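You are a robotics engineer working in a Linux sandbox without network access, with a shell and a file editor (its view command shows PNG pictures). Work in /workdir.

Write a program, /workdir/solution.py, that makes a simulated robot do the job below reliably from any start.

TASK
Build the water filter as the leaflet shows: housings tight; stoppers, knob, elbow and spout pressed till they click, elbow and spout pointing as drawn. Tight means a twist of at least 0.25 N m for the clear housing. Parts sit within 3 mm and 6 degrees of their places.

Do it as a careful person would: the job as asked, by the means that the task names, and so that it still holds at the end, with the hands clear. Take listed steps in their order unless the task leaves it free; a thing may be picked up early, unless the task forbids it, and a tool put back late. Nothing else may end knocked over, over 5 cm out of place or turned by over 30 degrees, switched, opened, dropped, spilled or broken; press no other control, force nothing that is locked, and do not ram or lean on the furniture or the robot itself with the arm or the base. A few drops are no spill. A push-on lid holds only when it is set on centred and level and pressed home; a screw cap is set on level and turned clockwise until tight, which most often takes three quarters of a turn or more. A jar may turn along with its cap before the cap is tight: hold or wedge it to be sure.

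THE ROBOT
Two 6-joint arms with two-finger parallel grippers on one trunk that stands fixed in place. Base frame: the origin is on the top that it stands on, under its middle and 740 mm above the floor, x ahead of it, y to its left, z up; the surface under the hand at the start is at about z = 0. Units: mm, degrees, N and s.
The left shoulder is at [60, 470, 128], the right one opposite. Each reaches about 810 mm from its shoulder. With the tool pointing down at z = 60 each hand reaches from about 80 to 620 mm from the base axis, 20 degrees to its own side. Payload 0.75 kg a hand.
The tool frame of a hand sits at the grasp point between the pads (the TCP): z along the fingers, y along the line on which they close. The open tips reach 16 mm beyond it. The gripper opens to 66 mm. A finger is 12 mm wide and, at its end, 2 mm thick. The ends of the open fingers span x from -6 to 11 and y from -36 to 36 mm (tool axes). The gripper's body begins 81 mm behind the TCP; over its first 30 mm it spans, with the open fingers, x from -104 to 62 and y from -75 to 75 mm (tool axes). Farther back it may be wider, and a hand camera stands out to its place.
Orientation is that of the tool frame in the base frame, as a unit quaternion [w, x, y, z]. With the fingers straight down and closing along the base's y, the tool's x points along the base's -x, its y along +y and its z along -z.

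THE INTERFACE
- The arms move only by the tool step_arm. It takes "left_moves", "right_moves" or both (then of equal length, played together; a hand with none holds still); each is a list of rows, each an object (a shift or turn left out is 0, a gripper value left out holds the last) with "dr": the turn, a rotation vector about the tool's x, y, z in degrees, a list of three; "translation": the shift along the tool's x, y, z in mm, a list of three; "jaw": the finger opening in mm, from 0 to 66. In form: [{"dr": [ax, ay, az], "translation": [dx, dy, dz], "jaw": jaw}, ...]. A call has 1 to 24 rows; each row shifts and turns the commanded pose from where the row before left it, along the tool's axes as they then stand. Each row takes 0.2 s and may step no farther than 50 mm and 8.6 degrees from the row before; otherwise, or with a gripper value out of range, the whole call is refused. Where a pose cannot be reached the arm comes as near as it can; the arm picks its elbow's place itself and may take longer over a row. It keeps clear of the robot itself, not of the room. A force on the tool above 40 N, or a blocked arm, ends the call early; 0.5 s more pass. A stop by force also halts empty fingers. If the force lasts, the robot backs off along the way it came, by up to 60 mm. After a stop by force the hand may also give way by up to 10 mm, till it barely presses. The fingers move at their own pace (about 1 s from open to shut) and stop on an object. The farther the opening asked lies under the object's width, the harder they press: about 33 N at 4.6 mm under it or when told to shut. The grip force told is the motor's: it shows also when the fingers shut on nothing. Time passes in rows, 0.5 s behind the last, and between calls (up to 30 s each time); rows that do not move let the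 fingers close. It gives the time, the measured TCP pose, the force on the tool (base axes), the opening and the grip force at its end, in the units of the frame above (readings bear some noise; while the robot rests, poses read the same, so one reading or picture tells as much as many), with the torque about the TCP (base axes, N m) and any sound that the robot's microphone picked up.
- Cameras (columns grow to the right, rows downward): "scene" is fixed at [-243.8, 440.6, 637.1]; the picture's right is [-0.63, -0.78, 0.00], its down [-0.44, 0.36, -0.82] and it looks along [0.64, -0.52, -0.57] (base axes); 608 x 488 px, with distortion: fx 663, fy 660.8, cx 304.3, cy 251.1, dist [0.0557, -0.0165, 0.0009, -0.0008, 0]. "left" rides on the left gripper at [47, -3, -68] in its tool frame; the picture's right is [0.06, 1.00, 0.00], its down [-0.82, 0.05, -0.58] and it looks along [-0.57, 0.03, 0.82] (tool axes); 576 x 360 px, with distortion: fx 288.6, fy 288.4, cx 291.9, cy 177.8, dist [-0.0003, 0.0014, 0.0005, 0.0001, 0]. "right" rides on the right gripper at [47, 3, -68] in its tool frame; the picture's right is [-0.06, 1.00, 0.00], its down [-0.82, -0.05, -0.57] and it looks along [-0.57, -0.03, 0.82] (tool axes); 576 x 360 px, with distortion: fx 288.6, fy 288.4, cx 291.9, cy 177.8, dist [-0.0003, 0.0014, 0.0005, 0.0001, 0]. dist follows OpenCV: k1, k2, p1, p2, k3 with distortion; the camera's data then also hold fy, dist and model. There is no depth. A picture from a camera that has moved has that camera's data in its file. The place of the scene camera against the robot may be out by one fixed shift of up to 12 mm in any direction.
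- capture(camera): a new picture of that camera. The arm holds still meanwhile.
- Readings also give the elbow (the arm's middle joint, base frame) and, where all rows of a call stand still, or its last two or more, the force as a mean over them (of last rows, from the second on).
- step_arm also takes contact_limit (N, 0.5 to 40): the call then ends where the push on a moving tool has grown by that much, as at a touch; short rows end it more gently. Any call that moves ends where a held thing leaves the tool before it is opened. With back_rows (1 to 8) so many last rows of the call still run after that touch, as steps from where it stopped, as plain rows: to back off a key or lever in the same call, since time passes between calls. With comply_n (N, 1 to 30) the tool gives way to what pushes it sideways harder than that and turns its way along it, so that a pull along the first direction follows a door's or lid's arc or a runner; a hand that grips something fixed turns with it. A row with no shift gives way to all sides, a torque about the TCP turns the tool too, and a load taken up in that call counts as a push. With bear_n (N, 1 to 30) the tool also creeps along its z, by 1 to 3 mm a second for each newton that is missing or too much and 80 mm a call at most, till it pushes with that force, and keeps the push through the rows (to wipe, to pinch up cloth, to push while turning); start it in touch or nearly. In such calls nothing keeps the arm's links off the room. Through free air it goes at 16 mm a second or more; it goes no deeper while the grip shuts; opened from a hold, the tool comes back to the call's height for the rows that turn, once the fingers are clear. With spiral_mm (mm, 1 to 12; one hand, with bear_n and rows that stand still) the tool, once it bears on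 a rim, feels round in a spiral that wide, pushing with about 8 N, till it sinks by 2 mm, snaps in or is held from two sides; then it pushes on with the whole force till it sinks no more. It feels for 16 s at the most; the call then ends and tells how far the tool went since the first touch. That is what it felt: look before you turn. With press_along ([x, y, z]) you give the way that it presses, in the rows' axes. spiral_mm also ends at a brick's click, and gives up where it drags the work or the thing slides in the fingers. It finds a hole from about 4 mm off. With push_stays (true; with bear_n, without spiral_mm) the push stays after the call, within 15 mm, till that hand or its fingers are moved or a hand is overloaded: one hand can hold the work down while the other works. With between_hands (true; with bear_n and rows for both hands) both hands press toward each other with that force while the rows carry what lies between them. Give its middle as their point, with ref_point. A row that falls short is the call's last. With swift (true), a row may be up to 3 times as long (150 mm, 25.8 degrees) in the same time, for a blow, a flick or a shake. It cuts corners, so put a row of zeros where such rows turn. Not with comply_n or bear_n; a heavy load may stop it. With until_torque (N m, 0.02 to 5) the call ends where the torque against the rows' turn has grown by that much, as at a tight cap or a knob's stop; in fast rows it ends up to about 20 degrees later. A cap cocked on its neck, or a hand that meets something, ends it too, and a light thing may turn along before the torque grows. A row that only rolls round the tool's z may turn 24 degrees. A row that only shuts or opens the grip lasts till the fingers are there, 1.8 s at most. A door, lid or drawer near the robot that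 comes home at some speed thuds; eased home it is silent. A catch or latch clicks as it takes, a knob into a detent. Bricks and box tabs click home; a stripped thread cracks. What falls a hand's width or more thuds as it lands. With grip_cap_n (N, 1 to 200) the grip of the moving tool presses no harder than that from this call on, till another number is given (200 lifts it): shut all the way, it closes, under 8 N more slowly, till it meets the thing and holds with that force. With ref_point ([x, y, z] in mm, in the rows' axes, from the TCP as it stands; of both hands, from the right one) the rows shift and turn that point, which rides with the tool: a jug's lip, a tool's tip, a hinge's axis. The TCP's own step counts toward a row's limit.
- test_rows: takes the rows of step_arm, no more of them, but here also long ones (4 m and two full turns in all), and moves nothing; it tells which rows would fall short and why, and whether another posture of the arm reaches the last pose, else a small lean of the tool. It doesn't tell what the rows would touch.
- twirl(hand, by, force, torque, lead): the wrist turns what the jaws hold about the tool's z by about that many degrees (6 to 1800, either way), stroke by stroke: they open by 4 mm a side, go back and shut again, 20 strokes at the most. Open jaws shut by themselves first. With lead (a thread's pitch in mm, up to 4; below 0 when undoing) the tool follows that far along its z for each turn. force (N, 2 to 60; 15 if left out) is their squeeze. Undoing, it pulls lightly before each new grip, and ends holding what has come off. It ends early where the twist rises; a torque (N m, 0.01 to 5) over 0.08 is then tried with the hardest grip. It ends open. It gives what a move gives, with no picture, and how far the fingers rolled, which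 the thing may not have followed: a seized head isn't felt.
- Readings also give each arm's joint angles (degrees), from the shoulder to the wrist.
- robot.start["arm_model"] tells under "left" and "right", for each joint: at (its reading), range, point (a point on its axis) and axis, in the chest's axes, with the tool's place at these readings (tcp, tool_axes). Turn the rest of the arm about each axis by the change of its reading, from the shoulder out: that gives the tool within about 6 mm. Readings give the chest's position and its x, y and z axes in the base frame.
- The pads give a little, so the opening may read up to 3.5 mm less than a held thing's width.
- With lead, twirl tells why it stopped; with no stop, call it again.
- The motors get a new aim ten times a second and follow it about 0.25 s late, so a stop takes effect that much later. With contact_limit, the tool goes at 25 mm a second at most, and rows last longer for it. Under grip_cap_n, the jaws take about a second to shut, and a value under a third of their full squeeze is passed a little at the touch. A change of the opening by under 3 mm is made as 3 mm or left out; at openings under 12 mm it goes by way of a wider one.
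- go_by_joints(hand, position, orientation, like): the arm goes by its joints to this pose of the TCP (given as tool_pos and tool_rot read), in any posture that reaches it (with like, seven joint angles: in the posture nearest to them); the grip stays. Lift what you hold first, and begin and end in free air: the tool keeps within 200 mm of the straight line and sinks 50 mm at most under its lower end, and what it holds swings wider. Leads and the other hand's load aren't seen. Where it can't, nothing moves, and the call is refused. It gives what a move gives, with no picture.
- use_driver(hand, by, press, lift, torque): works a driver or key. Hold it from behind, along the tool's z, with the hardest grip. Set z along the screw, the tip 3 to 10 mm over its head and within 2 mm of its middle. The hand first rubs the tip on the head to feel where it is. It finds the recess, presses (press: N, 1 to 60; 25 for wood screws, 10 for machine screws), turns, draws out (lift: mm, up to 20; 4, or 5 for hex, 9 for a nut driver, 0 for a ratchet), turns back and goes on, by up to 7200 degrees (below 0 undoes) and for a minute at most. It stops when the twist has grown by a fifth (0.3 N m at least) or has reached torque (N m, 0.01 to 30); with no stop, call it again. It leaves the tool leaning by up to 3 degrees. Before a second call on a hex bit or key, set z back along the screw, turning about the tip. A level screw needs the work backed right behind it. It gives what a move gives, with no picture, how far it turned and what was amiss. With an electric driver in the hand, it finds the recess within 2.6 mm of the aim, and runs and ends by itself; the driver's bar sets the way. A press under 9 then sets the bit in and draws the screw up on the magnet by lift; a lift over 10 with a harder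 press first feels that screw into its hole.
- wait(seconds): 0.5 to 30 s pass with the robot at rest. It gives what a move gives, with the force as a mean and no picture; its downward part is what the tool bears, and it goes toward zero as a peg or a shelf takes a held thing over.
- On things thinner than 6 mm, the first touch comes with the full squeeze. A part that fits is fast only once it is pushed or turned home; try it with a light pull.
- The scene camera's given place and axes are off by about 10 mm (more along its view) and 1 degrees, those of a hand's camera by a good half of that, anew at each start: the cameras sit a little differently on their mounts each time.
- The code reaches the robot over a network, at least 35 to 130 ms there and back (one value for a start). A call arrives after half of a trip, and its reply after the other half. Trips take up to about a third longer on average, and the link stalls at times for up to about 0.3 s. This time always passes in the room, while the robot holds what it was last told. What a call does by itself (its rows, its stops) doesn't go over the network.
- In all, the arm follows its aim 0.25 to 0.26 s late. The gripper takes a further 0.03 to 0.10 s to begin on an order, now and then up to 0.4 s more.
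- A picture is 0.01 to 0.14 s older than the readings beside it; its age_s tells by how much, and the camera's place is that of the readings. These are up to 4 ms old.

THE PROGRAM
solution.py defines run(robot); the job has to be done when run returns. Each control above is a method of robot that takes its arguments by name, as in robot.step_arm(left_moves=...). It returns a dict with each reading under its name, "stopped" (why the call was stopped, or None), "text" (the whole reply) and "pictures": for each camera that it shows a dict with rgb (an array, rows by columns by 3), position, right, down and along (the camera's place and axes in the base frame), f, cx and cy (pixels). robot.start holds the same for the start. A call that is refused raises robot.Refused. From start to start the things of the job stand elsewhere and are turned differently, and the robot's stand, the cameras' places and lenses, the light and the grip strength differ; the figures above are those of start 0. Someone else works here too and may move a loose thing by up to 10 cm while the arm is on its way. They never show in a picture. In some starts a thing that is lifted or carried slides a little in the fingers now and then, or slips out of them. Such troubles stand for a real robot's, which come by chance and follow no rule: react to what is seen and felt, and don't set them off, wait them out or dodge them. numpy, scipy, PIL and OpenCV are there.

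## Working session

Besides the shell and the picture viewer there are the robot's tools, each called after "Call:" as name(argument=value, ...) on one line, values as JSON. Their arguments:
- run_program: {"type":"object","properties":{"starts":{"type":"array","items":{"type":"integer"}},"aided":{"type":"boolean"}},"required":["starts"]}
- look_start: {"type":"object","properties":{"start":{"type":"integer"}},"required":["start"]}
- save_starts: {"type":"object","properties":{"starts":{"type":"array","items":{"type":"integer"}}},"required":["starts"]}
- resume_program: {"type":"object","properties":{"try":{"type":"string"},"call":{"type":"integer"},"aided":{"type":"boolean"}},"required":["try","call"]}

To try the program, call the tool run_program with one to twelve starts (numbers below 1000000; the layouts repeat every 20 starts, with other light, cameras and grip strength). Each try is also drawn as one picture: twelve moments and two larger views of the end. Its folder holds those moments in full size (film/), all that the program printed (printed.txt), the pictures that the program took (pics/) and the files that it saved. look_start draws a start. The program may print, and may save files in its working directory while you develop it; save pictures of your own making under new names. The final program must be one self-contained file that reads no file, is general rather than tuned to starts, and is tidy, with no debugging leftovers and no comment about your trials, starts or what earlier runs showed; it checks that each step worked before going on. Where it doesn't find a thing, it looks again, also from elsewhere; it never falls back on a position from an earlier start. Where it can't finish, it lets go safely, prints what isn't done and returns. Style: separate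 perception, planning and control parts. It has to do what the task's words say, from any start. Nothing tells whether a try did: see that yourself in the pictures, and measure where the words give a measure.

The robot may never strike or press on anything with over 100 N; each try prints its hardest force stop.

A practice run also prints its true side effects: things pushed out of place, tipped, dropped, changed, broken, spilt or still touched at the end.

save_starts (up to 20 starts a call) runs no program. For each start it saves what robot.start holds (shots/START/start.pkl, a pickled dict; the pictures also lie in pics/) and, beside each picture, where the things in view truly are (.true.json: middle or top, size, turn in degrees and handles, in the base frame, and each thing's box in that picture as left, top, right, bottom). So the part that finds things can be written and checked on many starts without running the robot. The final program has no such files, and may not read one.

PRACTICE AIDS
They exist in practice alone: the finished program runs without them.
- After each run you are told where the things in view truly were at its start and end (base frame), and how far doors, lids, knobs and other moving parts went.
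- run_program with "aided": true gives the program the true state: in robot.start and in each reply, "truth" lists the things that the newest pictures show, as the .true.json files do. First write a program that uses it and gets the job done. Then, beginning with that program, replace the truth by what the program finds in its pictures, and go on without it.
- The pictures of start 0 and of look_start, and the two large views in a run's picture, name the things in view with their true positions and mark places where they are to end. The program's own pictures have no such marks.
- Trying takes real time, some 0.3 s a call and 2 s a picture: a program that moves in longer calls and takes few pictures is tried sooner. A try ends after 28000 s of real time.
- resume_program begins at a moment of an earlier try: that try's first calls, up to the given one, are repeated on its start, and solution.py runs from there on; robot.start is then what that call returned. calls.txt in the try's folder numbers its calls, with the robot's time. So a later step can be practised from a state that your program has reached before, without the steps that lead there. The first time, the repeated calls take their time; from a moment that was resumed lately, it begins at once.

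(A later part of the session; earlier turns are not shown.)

```bash
cd /workdir; stat -c '%y' runs/031*/log.txt | cut -c12-19 | tr '\n' ' '; sort -k2 -n /tmp/mem.txt | tail -1; for s in 5 13 18; do echo == $s; sed -n '/MOVE housing/,$p' runs/031_start$s/log.txt | grep -v "find v\|track v\|bear\|grip jaw" | sed 's/  */ /g; s/; the commanded.*//; s/stopped in row//; s/the torque grew by the amount asked/TQ/' | awk '/twist/{printf "%s ", $3; next} {print}' | cut -c1-150 | head -24; done
```

```text
12:59:19 12:58:19 13:12:36 12:59:51 13:00:50 13:10:19 12:40:27 2343 5.99 13
== 5
[321] MOVE housing [ 500.2 -483.9 72. ] y180 t0 right w48.5 lean0 cost6.4 -> [211. -40.7 46. ] d0.0,104.0 519s
[337] inhand v51 q0.99 n1011 [-0.2 0.6 1.2] [0.2 0.2 0. ]
[337] socket 0.77 n162 [0.8 0.4 0. ] [ 0. -0. 0.1]
[359] lower ok [ 0.3 -0.3 0.4] f [ 2.8 7.4 15.2]
[363] put housing [212.5 -42.3 112.9] y96 t0 sure TRUE [211. -40. 114.] y-118.0 t0
[367] socket 0.78 n190 [ 0.3 -0. 0. ] [ 0. -0. -0.2]
[377] stroke right 330 False Mz 0.05 f [ 5.3 12.4 -0.4] lean 0
[388] stroke right 330 False Mz 0.01 f [ 5.3 10.7 2.2] lean 0
[396] stroke right 330 False Mz 0.1 f [ 1.8 1.8 -0.6] lean 0
[403] <<  5 (right hand): TQ
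-0.15 0.14 0.44 0.68 0.63 0.56 [410] stroke right 197 True Mz 0.56 f [ 5.9 11.4 1.4] lean 0
[411] << right hand out of reach, approached as far as the arm can: row 1 (row 1: the arm can't take that pose from this posture; short by 0.0 mm and 
[411] FAILURE Stopped('the right arm stopped: out of reach') ['_make_fast', '_tighten', 'screw', '_release', 'set_jaw', 'send']
[420] EXAMINE False housing [212.1 -40.4 103.6] y-180 t0 TRUE [211. -39. 105.] y-122.0 t0
[420] FAILURE Lost('the housing is not where it was') []
[440] EXAMINE False housing [ 338. -112.6 60.8] y6 t97 TRUE [211. -39. 105.] y-122.0 t0
[453] EXAMINE False housing [213.1 -39.9 102.8] y180 t1 TRUE [211. -39. 105.] y-122.0 t0
[474] EXAMINE False housing [327. 143.2 29.8] y-179 t90 TRUE [211. -39. 105.] y-122.0 t0
[480] EXAMINE False housing [309.6 141.7 42.6] y179 t92 TRUE [211. -39. 105.] y-122.0 t0
[500] EXAMINE False housing [ 690.5 -163.7 22.1] y84 t93 TRUE [ 496. -316. 72.] y-90.0 t0
[547] EXAMINE False housing [ 499.2 -222.3 25.8] y89 t87 TRUE [ 496. -316. 72.] y-90.0 t0
[580] EXAMINE False housing [ 487.3 -504.8 20.7] y0 t92 TRUE [ 496. -400. 72.] y-90.0 t0
[606] EXAMINE False housing [456. 534.9 25.8] y-128 t90 TRUE [211. -39. 105.] y-122.0 t0
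[607] END 1182s cpu 292s views 141
== 13
[342] MOVE housing [ 504.3 -484.4 71.9] y-180 t0 right w48.5 lean10 cost6.5 -> [ 451.7 -190.7 46. ] d0.0,104.0 565s
[361] inhand v51 q0.95 n934 [ 0.9 -0.1 0.4] [ 0. -0.4 -0. ]
[361] socket 0.86 n89 [-0.1 -0.1 -0.1] [-0. 0. 0.1]
[379] lower ok [-0.9 -0.2 0.6] f [-1. -2. 7.]
[383] put housing [ 451. -190.8 113.8] y-157 t0 sure TRUE [ 445. -190. 114.] y173.0 t0
[386] socket 0.82 n227 [-1.3 -0.2 -0.2] [-0. -0. -0.2]
[396] stroke right 330 False Mz 0.06 f [8.5 5.4 1.4] lean 1
[405] stroke right 330 False Mz 0.04 f [7.3 5.1 0.7] lean 0
[414] stroke right 330 False Mz 0.06 f [ 4.9 4.1 -0.2] lean 0
[423] <<  5 (right hand): TQ
0.16 0.45 0.72 [427] <<  12 (right hand): the held thing left the tool
0.12 0.08 0.09 0.26 0.34 0.29 [435] stroke right 336 False Mz 0.29 f [ 0.6 -10.6 4.9] lean 1
[444] FAILURE Lost('the housing is not where it was') ['_make_fast', '_tighten', 'screw']
[460] EXAMINE True housing [ 372.6 -204.8 105.2] y180 t1 TRUE [ 368. -204. 105.] y156.0 t0
[460] MOVE housing [ 501.7 -316.4 72. ] y180 t0 right w48.5 lean10 cost6.5 -> [ 450.3 -191. 46. ] d0.0,104.0 813s
[474] inhand v61 q0.93 n893 [0.7 0.3 0.4] [ 0.1 -0.3 0. ]
[474] socket 0.00 n84 [ 0. -0. 0.] [ 0. -0. -0.]
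[474] FAILURE Lost('the base is not where it was') ['put', '_aim', '_find_seat']
[491] EXAMINE True base [ 294.7 -141.8 33.4] y-19 t0 TRUE [ 289. -141. 33.] y161.0 t0
[495] inhand v68 q0.89 n883 [-0.4 -1. 0.1] [-0.5 0.2 -0. ]
[500] lower ok [0.9 2.7 1.3] f [ 3. 8.4 11.6]
[504] put housing [255.6 12.1 68.6] y-105 t1 sure TRUE [251. 13. 68.] y-91.0 t0
[504] MOVE housing [ 372.6 -204.8 105.2] y180 t1 right w48.5 lean0 cost6.5 -> [ 373.5 -205.4 45.8] d116.0,128.0 913s
[514] inhand v71 q0.51 n872 [-21.8 -3.7 -12.7] [-2.9 14.8 -0.3]
== 18
[470] MOVE housing [ 451. -533.3 72. ] y180 t0 right w48.5 lean20 cost7.0 -> [384.5 -36.2 46. ] d0.0,104.0 779s
[483] inhand v77 q0.84 n843 [-1.4 -0.4 1.5] [ 0.2 0.4 -0. ]
[483] socket 0.00 n0 [0. 0. 0.] [0. 0. 0.]
[505] lower ok [-0.3 -2.6 1.3] f [ 4.1 5.6 13.8]
[509] put housing [383.6 -37.6 113.4] y-123 t1 sure TRUE [380. -38. 114.] y-168.0 t0
[512] socket 0.82 n174 [ 0.2 -0.9 -0.4] [ 0. -0. 0.1]
[518] stroke right 150 False Mz 0.11 f [-5.1 -9. 0.9] lean 10
[526] stroke right 150 False Mz 0.13 f [-11.3 -17.2 -1.4] lean 10
[533] stroke right 150 False Mz 0.09 f [-10.6 -15.9 -0.1] lean 10
[539] stroke right 150 False Mz 0.13 f [ -9.9 -17.4 0. ] lean 10
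[545] stroke right 150 False Mz 0.15 f [-10.8 -17.8 0.1] lean 10
[551] stroke right 150 False Mz 0.14 f [-10.1 -17.9 -2.3] lean 10
[557] stroke right 150 False Mz 0.13 f [-12.2 -19.2 0. ] lean 10
[562] <<  7 (right hand): TQ
0.05 0.52 0.73 [565] stroke right 49 True Mz 0.73 f [11.9 12.7 5.9] lean 10
[567] SCREWED 1099.1
[567] MOVE housing [ 450.9 -449.7 72. ] y180 t0 right w48.5 lean-10 cost6.5 -> [ 405.3 -129.9 46. ] d0.0,104.0 953s
[581] inhand v81 q1.08 n901 [0.9 1.1 1.4] [ 0.6 -0.7 -0. ]
[581] socket 0.76 n155 [-0.4 0.2 -0. ] [ 0. -0. 0.1]
[599] lower ok [ 0.2 -1.1 -0.4] f [ 4.2 3.3 11.8]
[603] put housing [ 404.9 -130.6 113.2] y73 t0 sure TRUE [ 400. -131. 114.] y-152.0 t0
[607] socket 0.79 n342 [ 0.6 -0. 0.1] [-0. -0. -0.1]
[616] stroke right 330 False Mz 0.07 f [ 7.1 8.2 -0.5] lean 0
[624] stroke right 330 False Mz 0.08 f [6.1 7.7 0. ] lean 0
```

```bash
cd /workdir && wc -l src/*.py dev/*.py && cat src/n_handler.py
```

```text
    98 src/a_geometry.py
   202 src/b_shapes.py
   151 src/c_parts.py
   100 src/d_kinematics.py
   290 src/e_vision.py
   100 src/f_calibration.py
   165 src/g_finder.py
   151 src/h_world.py
   333 src/i_planner.py
   141 src/k_arm.py
    55 src/l_rig.py
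   173 src/m_scout.py
   237 src/n_handler.py
   144 src/o_job.py
    19 dev/dry.py
    65 dev/env.py
     0 dev/exp.py
    14 dev/exp010.py
    19 dev/exp014.py
    18 dev/exp017.py
     6 dev/exp_late.py
    29 dev/fitbase.py
    25 dev/fitfinger.py
    26 dev/fitfinger2.py
    26 dev/fitkin.py
    16 dev/fitkin2.py
    27 dev/geo.py
    25 dev/kin0.py
     8 dev/lay.py
    46 dev/lib0.py
    17 dev/mont.py
    23 dev/plan0.py
    14 dev/plan1.py
    20 dev/plan2.py
    81 dev/rec.py
    28 dev/replay.py
    59 dev/sfm.py
     6 dev/short.py
     5 dev/show.py
     4 dev/stub.py
     5 dev/sub.py
    98 dev/trk0.py
    20 dev/tw.py
    63 dev/x0.py
    29 dev/x1.py
   107 dev/x2.py
  3288 total


# =============================================================================
# Control, part three: taking, setting, pressing and screwing.
# =============================================================================

PRESS_FORCES = (12, 17, 22, 26, 30, 33, 36, 38, 38, 38)
PECKS = [(0, 0), (0, 0), (2.5, 0), (-2.5, 0), (0, 2.5), (0, -2.5)]
SCREW_GRIP = 22.0
TIGHT = 0.45


class Handler:
    """Does the planned moves. It looks and feels at each stage, and raises a Failure where one has not worked."""

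    def __init__(self, rig, planner):
        self.rig, self.world, self.planner = rig, rig.world, planner

    def take(self, move):
        """Grips the part and lifts it free."""
        arm = self._grip(move)
        pose = arm.tool @ arm.in_hand
        way = pose[:3, 2] if pose[2, 2] > 0.98 else UP
        arm.glide(shift(*(move.source.depth + HOVER) * way) @ arm.model.tool(arm.goal), 8.0)
        return arm

    def _grip(self, move):
        thing, pinch, arm = move.thing, move.hold.pinch, self._stand_off(move)
        fit = track(Fitter([arm.look()], thing.kind.solids, self.world.blockers(thing)), thing.kind, move.start)
        if fit.count > 25 and quality(thing.kind, fit) < LIKELY:
            raise Lost(thing)
        thing.pose = nearest_twin(thing.kind, fit.pose, move.start)
        if apart(thing.kind, thing.pose, move.start) > 4:
            thing.sure = False
            raise Failure(f"the {thing.kind.name} has moved")
        self._reach(arm, thing.pose @ move.hold.tool)
        arm.set_jaw(0, thing.kind.grip)
        if abs(arm.jaw - pinch.width) > 4:
            self._release(arm, move.hold)
            raise Lost(thing)
        in_hand = inverse(arm.tool) @ thing.pose
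        in_hand[1, 3] = inverse(move.hold.tool)[1, 3]
        arm.held, arm.hold = thing, copy.copy(move.hold)
        arm.hold.tool = inverse(in_hand)
        return arm

    def _stand_off(self, move):
        arm = self.rig.use(move.side)
        self.rig.approach(arm, move.start @ move.hold.tool @ shift(z=-move.hold.retreat), move.hold.pinch.opening)
        return arm

    @staticmethod
    def _reach(arm, tool):
        """Lines the hand up and goes in along the fingers."""
        arm.settle(tool @ shift(z=min((inverse(tool) @ arm.tool)[2, 3] + 6, 0)), sideways=1.2, upward=3.0)
        arm.glide(tool @ shift(z=-5), 8.0)
        arm.settle(tool, sideways=1.0, tries=4)

    @staticmethod
    def _release(arm, hold):
        arm.held = None
        arm.set_jaw(hold.pinch.opening)
        arm.glide(arm.tool @ shift(z=-hold.retreat), 10.0)

    def put(self, arm, move, press=False):
        """Sets the held part in its place and lets go. It tells whether the part clicked."""
        thing, hover = move.thing, shift(z=move.place.depth + HOVER)
        self.rig.travel(arm, arm.joints_for(hover @ move.end @ arm.hold.tool))
        clicks = arm.clicks
        for peck in PECKS:
            target = self._aim(arm, move)
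            if self._lower(arm, shift(*peck) @ target, move.place) or arm.clicks > clicks:
                break
            arm.glide(hover @ shift(z=-self._height(arm, target)) @ arm.tool, 8.0, learn=0.0)
        else:
            raise Failure(f"the {thing.kind.name} does not go in")
        if press and arm.hold.pinch.presses:
            self._press(arm, target @ arm.hold.tool, clicks)
        if not thing.kind.drop:
            arm.bear(arm.tool, np.zeros(3))
        thing.pose = self.world.at_rest(CATCHER, target) if thing.kind is CATCHER else target
        self._release(arm, arm.hold)
        self._look_back(arm, thing)
        return arm.clicks > clicks

    def _look_back(self, arm, thing):
        fit = track(Fitter([arm.look()], thing.kind.solids, self.world.blockers(thing)), thing.kind, thing.pose)
        thing.sure = quality(thing.kind, fit) > FOUND and apart(thing.kind, fit.pose, thing.pose) < 2.5
        if thing.sure:
            thing.pose = fit.pose

    def _aim(self, arm, move):
        """Looks at the held part and its socket, and gives the pose that the part is to reach."""
        view = self._regard(arm)
        target = self._find_seat(view, move.place.sockets, move.end, move.thing)
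        tools = (shift(z=move.thing.kind.drop + 2) @ target @ arm.hold.tool)[None]
        joints = arm.joints_for(np.vstack([tools, tools @ shift(z=-arm.hold.retreat)]))
        if arm_gaps(self.world, arm.model, joints, hand_balls(arm.jaw), move.thing, False).min() < -3:
            raise NoWay(f"the {move.thing.kind.name} has shifted too far in the fingers")
        return target

    @staticmethod
    def _regard(arm):
        view = arm.look()
        fit = track_in_hand(view)
        if quality(arm.held.kind, fit) > LIKELY:
            arm.hold.tool = inverse(nearest_twin(arm.held.kind, fit.pose, view.tool @ arm.in_hand)) @ view.tool
        return view

    def _find_seat(self, view, sockets, seat, held=None):
        """The pose of a seat as this view shows it. It keeps track of the base, which can slide."""
        change = np.eye(4)
        for socket in sockets:
            guess, solids = change @ socket.pose, socket.kind.solids
            if socket.kind in TRAYS:
                solids = [solid for solid in solids if solid not in TRAY_SOLIDS]
            fit = track_socket(Fitter([view], solids, self.world.blockers(socket, held)), guess, seat)
            if quality(socket.kind, fit) > FOUND:
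                change = fit.pose @ inverse(socket.pose)
            elif socket.kind is BASE and fit.count > 80 and quality(BASE, fit) < LIKELY:
                raise Lost(socket)
            if socket.kind is BASE:
                slid = self.world.at_rest(BASE, change @ socket.pose) @ inverse(socket.pose)
                self.world.move(socket, slid @ socket.pose)
                seat[:], change = slid @ seat, change @ inverse(slid)
        return change @ seat

    @staticmethod
    def _height(arm, target):
        return (arm.tool @ arm.in_hand)[2, 3] - target[2, 3]

    def _lower(self, arm, target, place):
        """Lowers the held part in short steps, and tells whether it has come down to its place."""
        kind, tool, foot = arm.held.kind, target @ arm.hold.tool, arm.in_hand[:3, 3]
        height = max(place.depth, kind.drop) + 6
        if self._height(arm, target) < height:
            arm.glide(shift(z=height + 4 - self._height(arm, target)) @ arm.tool, 8.0)
        arm.settle(shift(z=height) @ tool, foot, upward=2.5)
        while height > kind.drop and self._height(arm, target) < height + 5:
            height = max(kind.drop, height - (15 if 24 < height < place.depth - 16 else 4))
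            arm.glide(shift(z=height) @ tool, 8.0, learn=0.3 * (height > min(place.depth - 2, 20)))
        if kind.drop:
            return self._height(arm, target) < kind.drop + 5
        for force in [4.0] + [7.0] * 6:
            height = self._height(arm, target)
            arm.bear(shift(z=height) @ tool, -force * UP, foot)
            if force > 4 and not -3 < self._height(arm, target) < height - 1.2:
                break
        if abs(self._height(arm, target) - kind.clicks) > 2.5:
            self._regard(arm)
        return abs(self._height(arm, target) - kind.clicks) < (3 if place.sockets else 6)

    @staticmethod
    def _press(arm, tool, clicks):
        """Pushes straight down the part's axis, harder and harder, until there is a click."""
        foot = arm.in_hand[:3, 3]
        start = apply(arm.tool, foot)
        for force in PRESS_FORCES:
            sunk = start[2] - apply(arm.tool, foot)[2]
            if arm.clicks > clicks or sunk > 18 or length(arm.force) > 34:
                break
            with contextlib.suppress(Stopped):
                arm.bear(shift(*(start - sunk * UP - apply(tool, foot))) @ tool, -force * UP, foot)

    def poke(self, thing):
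        """Presses a seated part home with the fingertips. It tells whether the part clicked."""
        arm = self._grip(self.planner.best_stance(thing, pokes_of(thing.kind), [Place(thing.pose)]))
        clicks, arm.held = arm.clicks, None
        self._press(arm, arm.tool, clicks)
        arm.bear(arm.tool, np.zeros(3))
        self._release(arm, arm.hold)
        self._look_back(arm, thing)
        return arm.clicks > clicks

    def swivel(self, thing, seat):
        """Turns a part in its socket until it points as the seat does."""
        arm = self._grip(self.planner.best_stance(thing, holds_of(thing.kind), [Place(thing.pose)]))
        self._regard(arm)
        pose = arm.tool @ arm.in_hand
        thing.pose = pose @ turn(z=wrap(heading(seat[:3, 0]) - heading(pose[:3, 0])))
        try:
            arm.glide(thing.pose @ arm.hold.tool, 3.0, learn=0.0)
        finally:
            self._release(arm, arm.hold)
        self._look_back(arm, thing)

    def screw(self, thing, seat, angle):
        """Turns a housing clockwise by up to this angle, or back. It gives the angle where it got tight, if it did."""
        side, hold, first, stroke = self.planner.screw_stroke(thing)
        sense, arm = np.sign(angle), self.rig.use(side)
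        first -= stroke * (sense < 0)
        self.rig.approach(arm, shift(*thing.pose[:3, 3]) @ turn(z=first) @ hold.tool @ shift(z=-hold.retreat),
                          hold.pinch.opening)
        axis = shift(*self._find_seat(arm.look(), seat.sockets, seat.pose.copy())[:2, 3], thing.pose[2, 3])

        def tool_at(turned, yaw):
            sunk = min(sense * turned * THREAD_PITCH / 360, THREAD_LENGTH)
            return shift(z=-sunk) @ axis @ turn(z=first - sense * yaw) @ hold.tool

        turned, tight = 0.0, False
        self._reach(arm, tool_at(0.0, 0.0))
        while True:
            arm.set_jaw(0, SCREW_GRIP)
            if abs(arm.jaw - hold.pinch.width) > 4:
                self._release(arm, hold)
                raise Lost(thing)
            yaw, tight = self._stroke(arm, lambda yaw: shift(z=-sense) @ tool_at(turned + yaw, yaw), stroke, sense)
            turned += yaw
            if tight or turned >= abs(angle):
                break
            arm.set_jaw(hold.pinch.opening + 3)
            arm.follow(arm.joints_for(np.array([tool_at(turned, back) for back in np.linspace(yaw, 0, 16)[1:]])))
            arm.settle(tool_at(turned, 0.0), sideways=0.8, upward=3.0)
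        thing.pose = shift(*(tool_at(turned, 0.0) @ inverse(hold.tool))[:3, 3])
        self._release(arm, hold)
        return turned if tight else None

    @staticmethod
    def _stroke(arm, tool_at, stroke, sense):
        """One stroke of the gripping hand: how far it got, and whether the twist has shown the part to be tight."""
        yaw = 0.0
        while yaw < stroke - 1:
            yaws = np.linspace(yaw, min(yaw + 84, stroke), 13)
            try:
                arm.follow(arm.joints_for(np.array([tool_at(step) for step in yaws[1:]])), 12.0, learn=0.0,
                           **({"until_torque": 0.8 * TIGHT} if sense > 0 else {}))
                yaw, stiff = yaws[-1], arm.moment[2] > TIGHT / 2
            except Stopped:
                yaw, stiff = yaw - sense * turn_of(arm.tool @ inverse(tool_at(yaw)))[2], True
            if stiff:
                twists = []
                for yaw in yaw + np.array([2.0, 4.0, 6.0]):
                    arm.glide(tool_at(yaw), 3.0, learn=0.0)
                    twists.append(arm.moment[2])
                if np.median(twists) > TIGHT:
                    return yaw, True
        return yaw, False
```

```bash
cd /workdir && cat src/o_job.py && cat src/k_arm.py
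```

```text
# =============================================================================
# The job: the leaflet's steps in their order, each checked before the next.
# =============================================================================

SETBACKS = 6
MOST_MOVES = 14
FULL_THREAD = 360 * THREAD_LENGTH / THREAD_PITCH


class Job:
    def __init__(self, robot):
        self.rig = Rig(robot)
        self.world = self.rig.world
        self.planner = Planner(self.world, self.rig.models)
        self.handler, self.scout = Handler(self.rig, self.planner), Scout(self.rig)
        self.open_steps = [list(step) for step in STEPS]

    def build(self):
        for step in self.open_steps:
            passes = len(step) + 1
            while step:
                try:
                    self._mount(*step[0])
                    del step[0]
                except Failure as failure:
                    passes -= 1
                    if not passes:
                        raise GiveUp(str(failure)) from failure
                    step.append(step.pop(0))

    def _seat(self, kind, on_base):
        pose = self.world.base.pose @ on_base
        under = [thing for thing in self.world.all(*CARTRIDGES)
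                 if kind is STOPPER and length((thing.pose - pose)[:2, 3]) < 10]
        return Place(pose @ kind.slant, [self.world.base] + under)

    def _mount(self, kind, on_base):
        """Brings a part of this kind to its seat and makes it fast, getting over setbacks on the way."""
        setbacks = 0
        for _ in range(MOST_MOVES):
            try:
                if self._advance(kind, on_base):
                    return
            except Failure as failure:
                self._recover(failure)
                setbacks += 3 if isinstance(failure, NoWay) else 1
                if setbacks >= SETBACKS:
                    raise
        raise Failure(f"the {kind.name} does not get to its seat")

    def _advance(self, kind, on_base):
        """Makes one move, and tells whether the seat is filled after it."""
        for thing in self.world.loose(kind):
            if not thing.sure and not self.scout.examine(thing):
                raise Lost(thing)
        seat = self._seat(kind, on_base)
        move = self.planner.next_move(self.world.loose(kind), seat)
        thing, final = move.thing, move.place is seat
        clicked = self.handler.put(self.handler.take(move), move, press=final and kind.clicks)
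        if final and (clicked or self._sits(thing, on_base)):
            thing.mounted = True
            try:
                self._make_fast(thing, on_base, clicked)
            except Failure:
                thing.mounted = thing.sure = False
                raise
            if kind.clicks and kind.symmetry:
                self._point(thing, on_base)
        return thing.mounted

    def _sits(self, thing, on_base):
        """Whether the part is in its seat. In doubt it takes a closer look."""
        def is_close():
            miss = to_vector(inverse(seat) @ nearest_twin(thing.kind, thing.pose, seat))
            return length(miss[:2]) < 2.6 and abs(miss[2] - thing.kind.clicks) < 2.6 and length(miss[3:5]) < 5

        seat = self.world.base.pose @ on_base
        if not (thing.sure and is_close()) and not self.scout.examine(thing, [seat]):
            raise Lost(thing)
        return is_close()

    def _make_fast(self, thing, on_base, clicked):
        if thing.kind is HOUSING:
            self._tighten(thing, on_base)
        elif thing.kind.clicks and not (clicked or self.handler.poke(thing) or self.handler.poke(thing)):
            raise Failure(f"the {thing.kind.name} does not click")

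    def _tighten(self, thing, on_base):
        """Screws a housing down. One that binds too soon or never is unscrewed, to be set on anew."""
        turned = self.handler.screw(thing, self._seat(HOUSING, on_base), 1.6 * FULL_THREAD)
        if turned is not None:
            thing.sure = turned > 0.85 * FULL_THREAD
            if self._sits(thing, shift(z=-THREAD_LENGTH) @ on_base):
                return
        self.handler.screw(thing, self._seat(HOUSING, on_base), -(turned or FULL_THREAD) - 90)
        raise Failure("the housing does not run down its thread")

    def _point(self, thing, on_base):
        """Checks which way a clicked part points, and turns it if need be."""
        for _ in range(4):
            seat = self.world.base.pose @ on_base
            with contextlib.suppress(Failure):
                if thing.sure or self.scout.examine(thing, [seat]):
                    if abs(wrap(heading(thing.pose[:3, 0]) - heading(seat[:3, 0]))) < 3.5:
                        return
                    self.handler.swivel(thing, seat)
        raise GiveUp(f"the {thing.kind.name} does not point as drawn")

    def _recover(self, failure):
        """Finds what is lost and empties the hands."""
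        for _ in range(4):
            try:
                if isinstance(failure, Lost):
                    failure.thing.sure = False
                    self.scout.search(failure.thing)
                return self._empty_hands()
            except Failure as another:
                failure = another
        raise GiveUp(str(failure))

    def _empty_hands(self):
        for arm in self.rig.arms.values():
            if arm.held:
                self.handler.put(self.rig.use(arm.side), self.planner.set_aside(arm.held, arm.hold, arm.side))

    def stand_clear(self):
        with contextlib.suppress(Failure):
            self._empty_hands()
        for arm in self.rig.arms.values():
            with contextlib.suppress(Failure):
                self.rig.park(arm)


def run(robot):
    job = Job(robot)
    try:
        Survey(job.rig).run()
        job.build()
    except (GiveUp, Failure, robot.Refused) as reason:
        left = ", ".join(kind.name for step in job.open_steps for kind, _ in step)
        print(f"Stopped: {reason}. Not mounted: {left}.")
    job.stand_clear()


# =============================================================================
# Control, part one: moving one soft arm to true poses.
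# =============================================================================

JOINT_STIFFNESS = np.radians([150.0, 350.0, 250.0, 40.0, 55.0, 12.0])
JAW_OPEN = 66.0


class Stopped(Failure):
    """The robot ended a call early."""


def count_clicks(reply):
    heard = [line for line in reply.get("text", "").splitlines() if line.startswith("heard")]
    return sum("snap" in line or "click" in line for line in heard)


class Arm:
    """Sends rows to one arm, keeps track of what it was told and closes the loop on its readings."""

    def __init__(self, robot, side):
        self.robot, self.side = robot, side
        self.model = ArmModel(side, robot.start)
        self.held, self.hold = None, None
        self.clicks = 0
        self.read(robot.start)
        self._forget_command()

    def read(self, reply):
        self.reply = reply
        self.joints = self.model.read_joints(reply)
        self.jaw = float(reply[self.side + "_gripper_width"])
        self.force = np.array(reply[self.side + "_contact_force"], float)
        self.moment = np.array(reply[self.side + "_moment"], float)
        self.clicks += count_clicks(reply)

    def _forget_command(self):
        self.command = self.model.nominal_tool(self.joints)
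        self.goal, self.sag, self.leaning = self.joints.copy(), np.zeros(6), np.zeros(6)

    @property
    def aim(self):
        return solve_chain(self.model.nominal_root, self.command)

    @property
    def play(self):
        """How far friction lets each joint lag; at the shoulder it grows with the reach."""
        reach = length(self.model.links(self.goal)[4][:2, 3] - self.model.root[:2, 3])
        return np.array([0.09, 0.0014 * reach, 0.27, 0.06, 0.08, 0.06])

    @property
    def tool(self):
        return self.model.tool(self.joints)

    @property
    def in_hand(self):
        """The pose of the held part in the tool frame."""
        return inverse(self.hold.tool)

    @property
    def balls(self):
        """The hand and what it holds, for keeping clear of things."""
        load = [as_balls(apply(self.in_hand, self.held.kind.skin), 2.0)] if self.held else []
        return np.vstack([hand_balls(self.jaw)] + load)

    def joints_for(self, poses):
        joints = self.model.joints_for(poses)
        if not reachable(joints, 5.0).all():
            raise NoWay(f"the {self.side} arm cannot reach the pose")
        return joints

    def look(self):
        reply = self.robot.capture(camera=self.side)
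        self.clicks += count_clicks(reply)
        return View(reply["pictures"][self.side], self.model, self.joints, self.jaw, self.held and (self.held, self.in_hand))

    def send(self, rows, **options):
        for first in range(0, len(rows), 24):
            self.read(self.robot.step_arm(**{self.side + "_moves": rows[first:first + 24]}, **options))
            stopped = self.reply["stopped"] or "out of reach" in self.reply["text"]
            if stopped:
                self._forget_command()
            if self.held and ("left the tool" in self.reply["text"] or self.jaw < 0.4 * self.hold.pinch.width):
                thing, self.held = self.held, None
                thing.pose = self.tool @ self.in_hand
                thing.pose[2, 3] -= apply(thing.pose, thing.kind.skin)[:, 2].min()
                raise Lost(thing)
            if stopped:
                raise Stopped(f"the {self.side} arm stopped: {self.reply['stopped'] or 'out of reach'}")

    def drive(self, aims, step, least=1, **options):
        """Leads the command through these joint angles. The robot takes rows to a tenth."""
        aims, rows = np.clip(aims, np.maximum(self.model.limits[:, 0], JOINTS_LOW - 6), self.model.limits[:, 1]), []
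        for here, there in zip([self.aim, *aims], aims):
            probe = self.model.nominal_tool(np.linspace(here, there, 7))
            moves = np.array([to_vector(inverse(a) @ b) for a, b in zip(probe, probe[1:])])
            count = 6 * max(length(moves[:, :3]).max() / step, length(moves[:, 3:]).max() / min(7.8, step))
            for pose in self.model.nominal_tool(np.linspace(here, there, max(least, int(np.ceil(count))) + 1)[1:]):
                move = np.round(to_vector(inverse(self.command) @ pose), 1)
                self.command = self.command @ from_vector(move)
                rows.append({"translation": move[:3].tolist(), "dr": move[3:].tolist()})
        self.send(rows, **options)

    def follow(self, path, step=35.0, learn=0.6, **options):
        """Goes through joint angles, leading each joint by its sag and play, and learns the sag."""
        aims, last = [], self.joints
        for goal in path:
            self.leaning = np.clip(self.leaning + (goal - last) / 0.12, -1, 1)
            aims.append(goal + self.sag + self.play * self.leaning)
            self.goal = last = goal
        self.drive(aims, step, **options)
        self.sag += learn * np.clip(self.goal - self.joints, -1.5, 1.5)

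    def glide(self, pose, step=15.0, learn=0.6):
        """Goes to a true pose in a straight line."""
        start = self.model.tool(self.goal)
        move = to_vector(inverse(start) @ pose)
        count = max(1, int(np.ceil(max(length(move[:3]) / (0.9 * step), length(move[3:]) / 6.5))))
        poses = np.array([blend(start, pose, (k + 1) / count) for k in range(count)])
        self.follow(self.joints_for(poses), step, learn)

    def bear(self, pose, force, point=(0, 0, 0)):
        """Holds a pose while this point of the tool frame pushes with a force, given in base axes."""
        self.goal = self.joints_for(pose)
        levers = np.degrees(joint_motions(self.model.links(self.goal), shift(*apply(pose, point)))[:3]) / 1000
        strain = levers.T @ force / JOINT_STIFFNESS
        self.leaning = np.clip(self.leaning + strain / 0.2, -1, 1)
        self.drive([self.goal + self.sag + self.play * self.leaning + strain], 4.0, 2)

    def settle(self, pose, point=(0, 0, 0), sideways=0.6, upward=1.5, tries=6):
        """Corrects until this point of the tool frame rests where the pose puts it."""
        for _ in range(tries):
            miss = apply(pose, point) - apply(self.tool, point)
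            if length(miss[:2]) < sideways and abs(miss[2]) < upward and length(turn_of(inverse(pose) @ self.tool)) < 1:
                break
            self.glide(pose)

    def set_jaw(self, opening, force=None):
        self.send([{"jaw": float(opening)}], **({} if force is None else {"grip_cap_n": force}))
```

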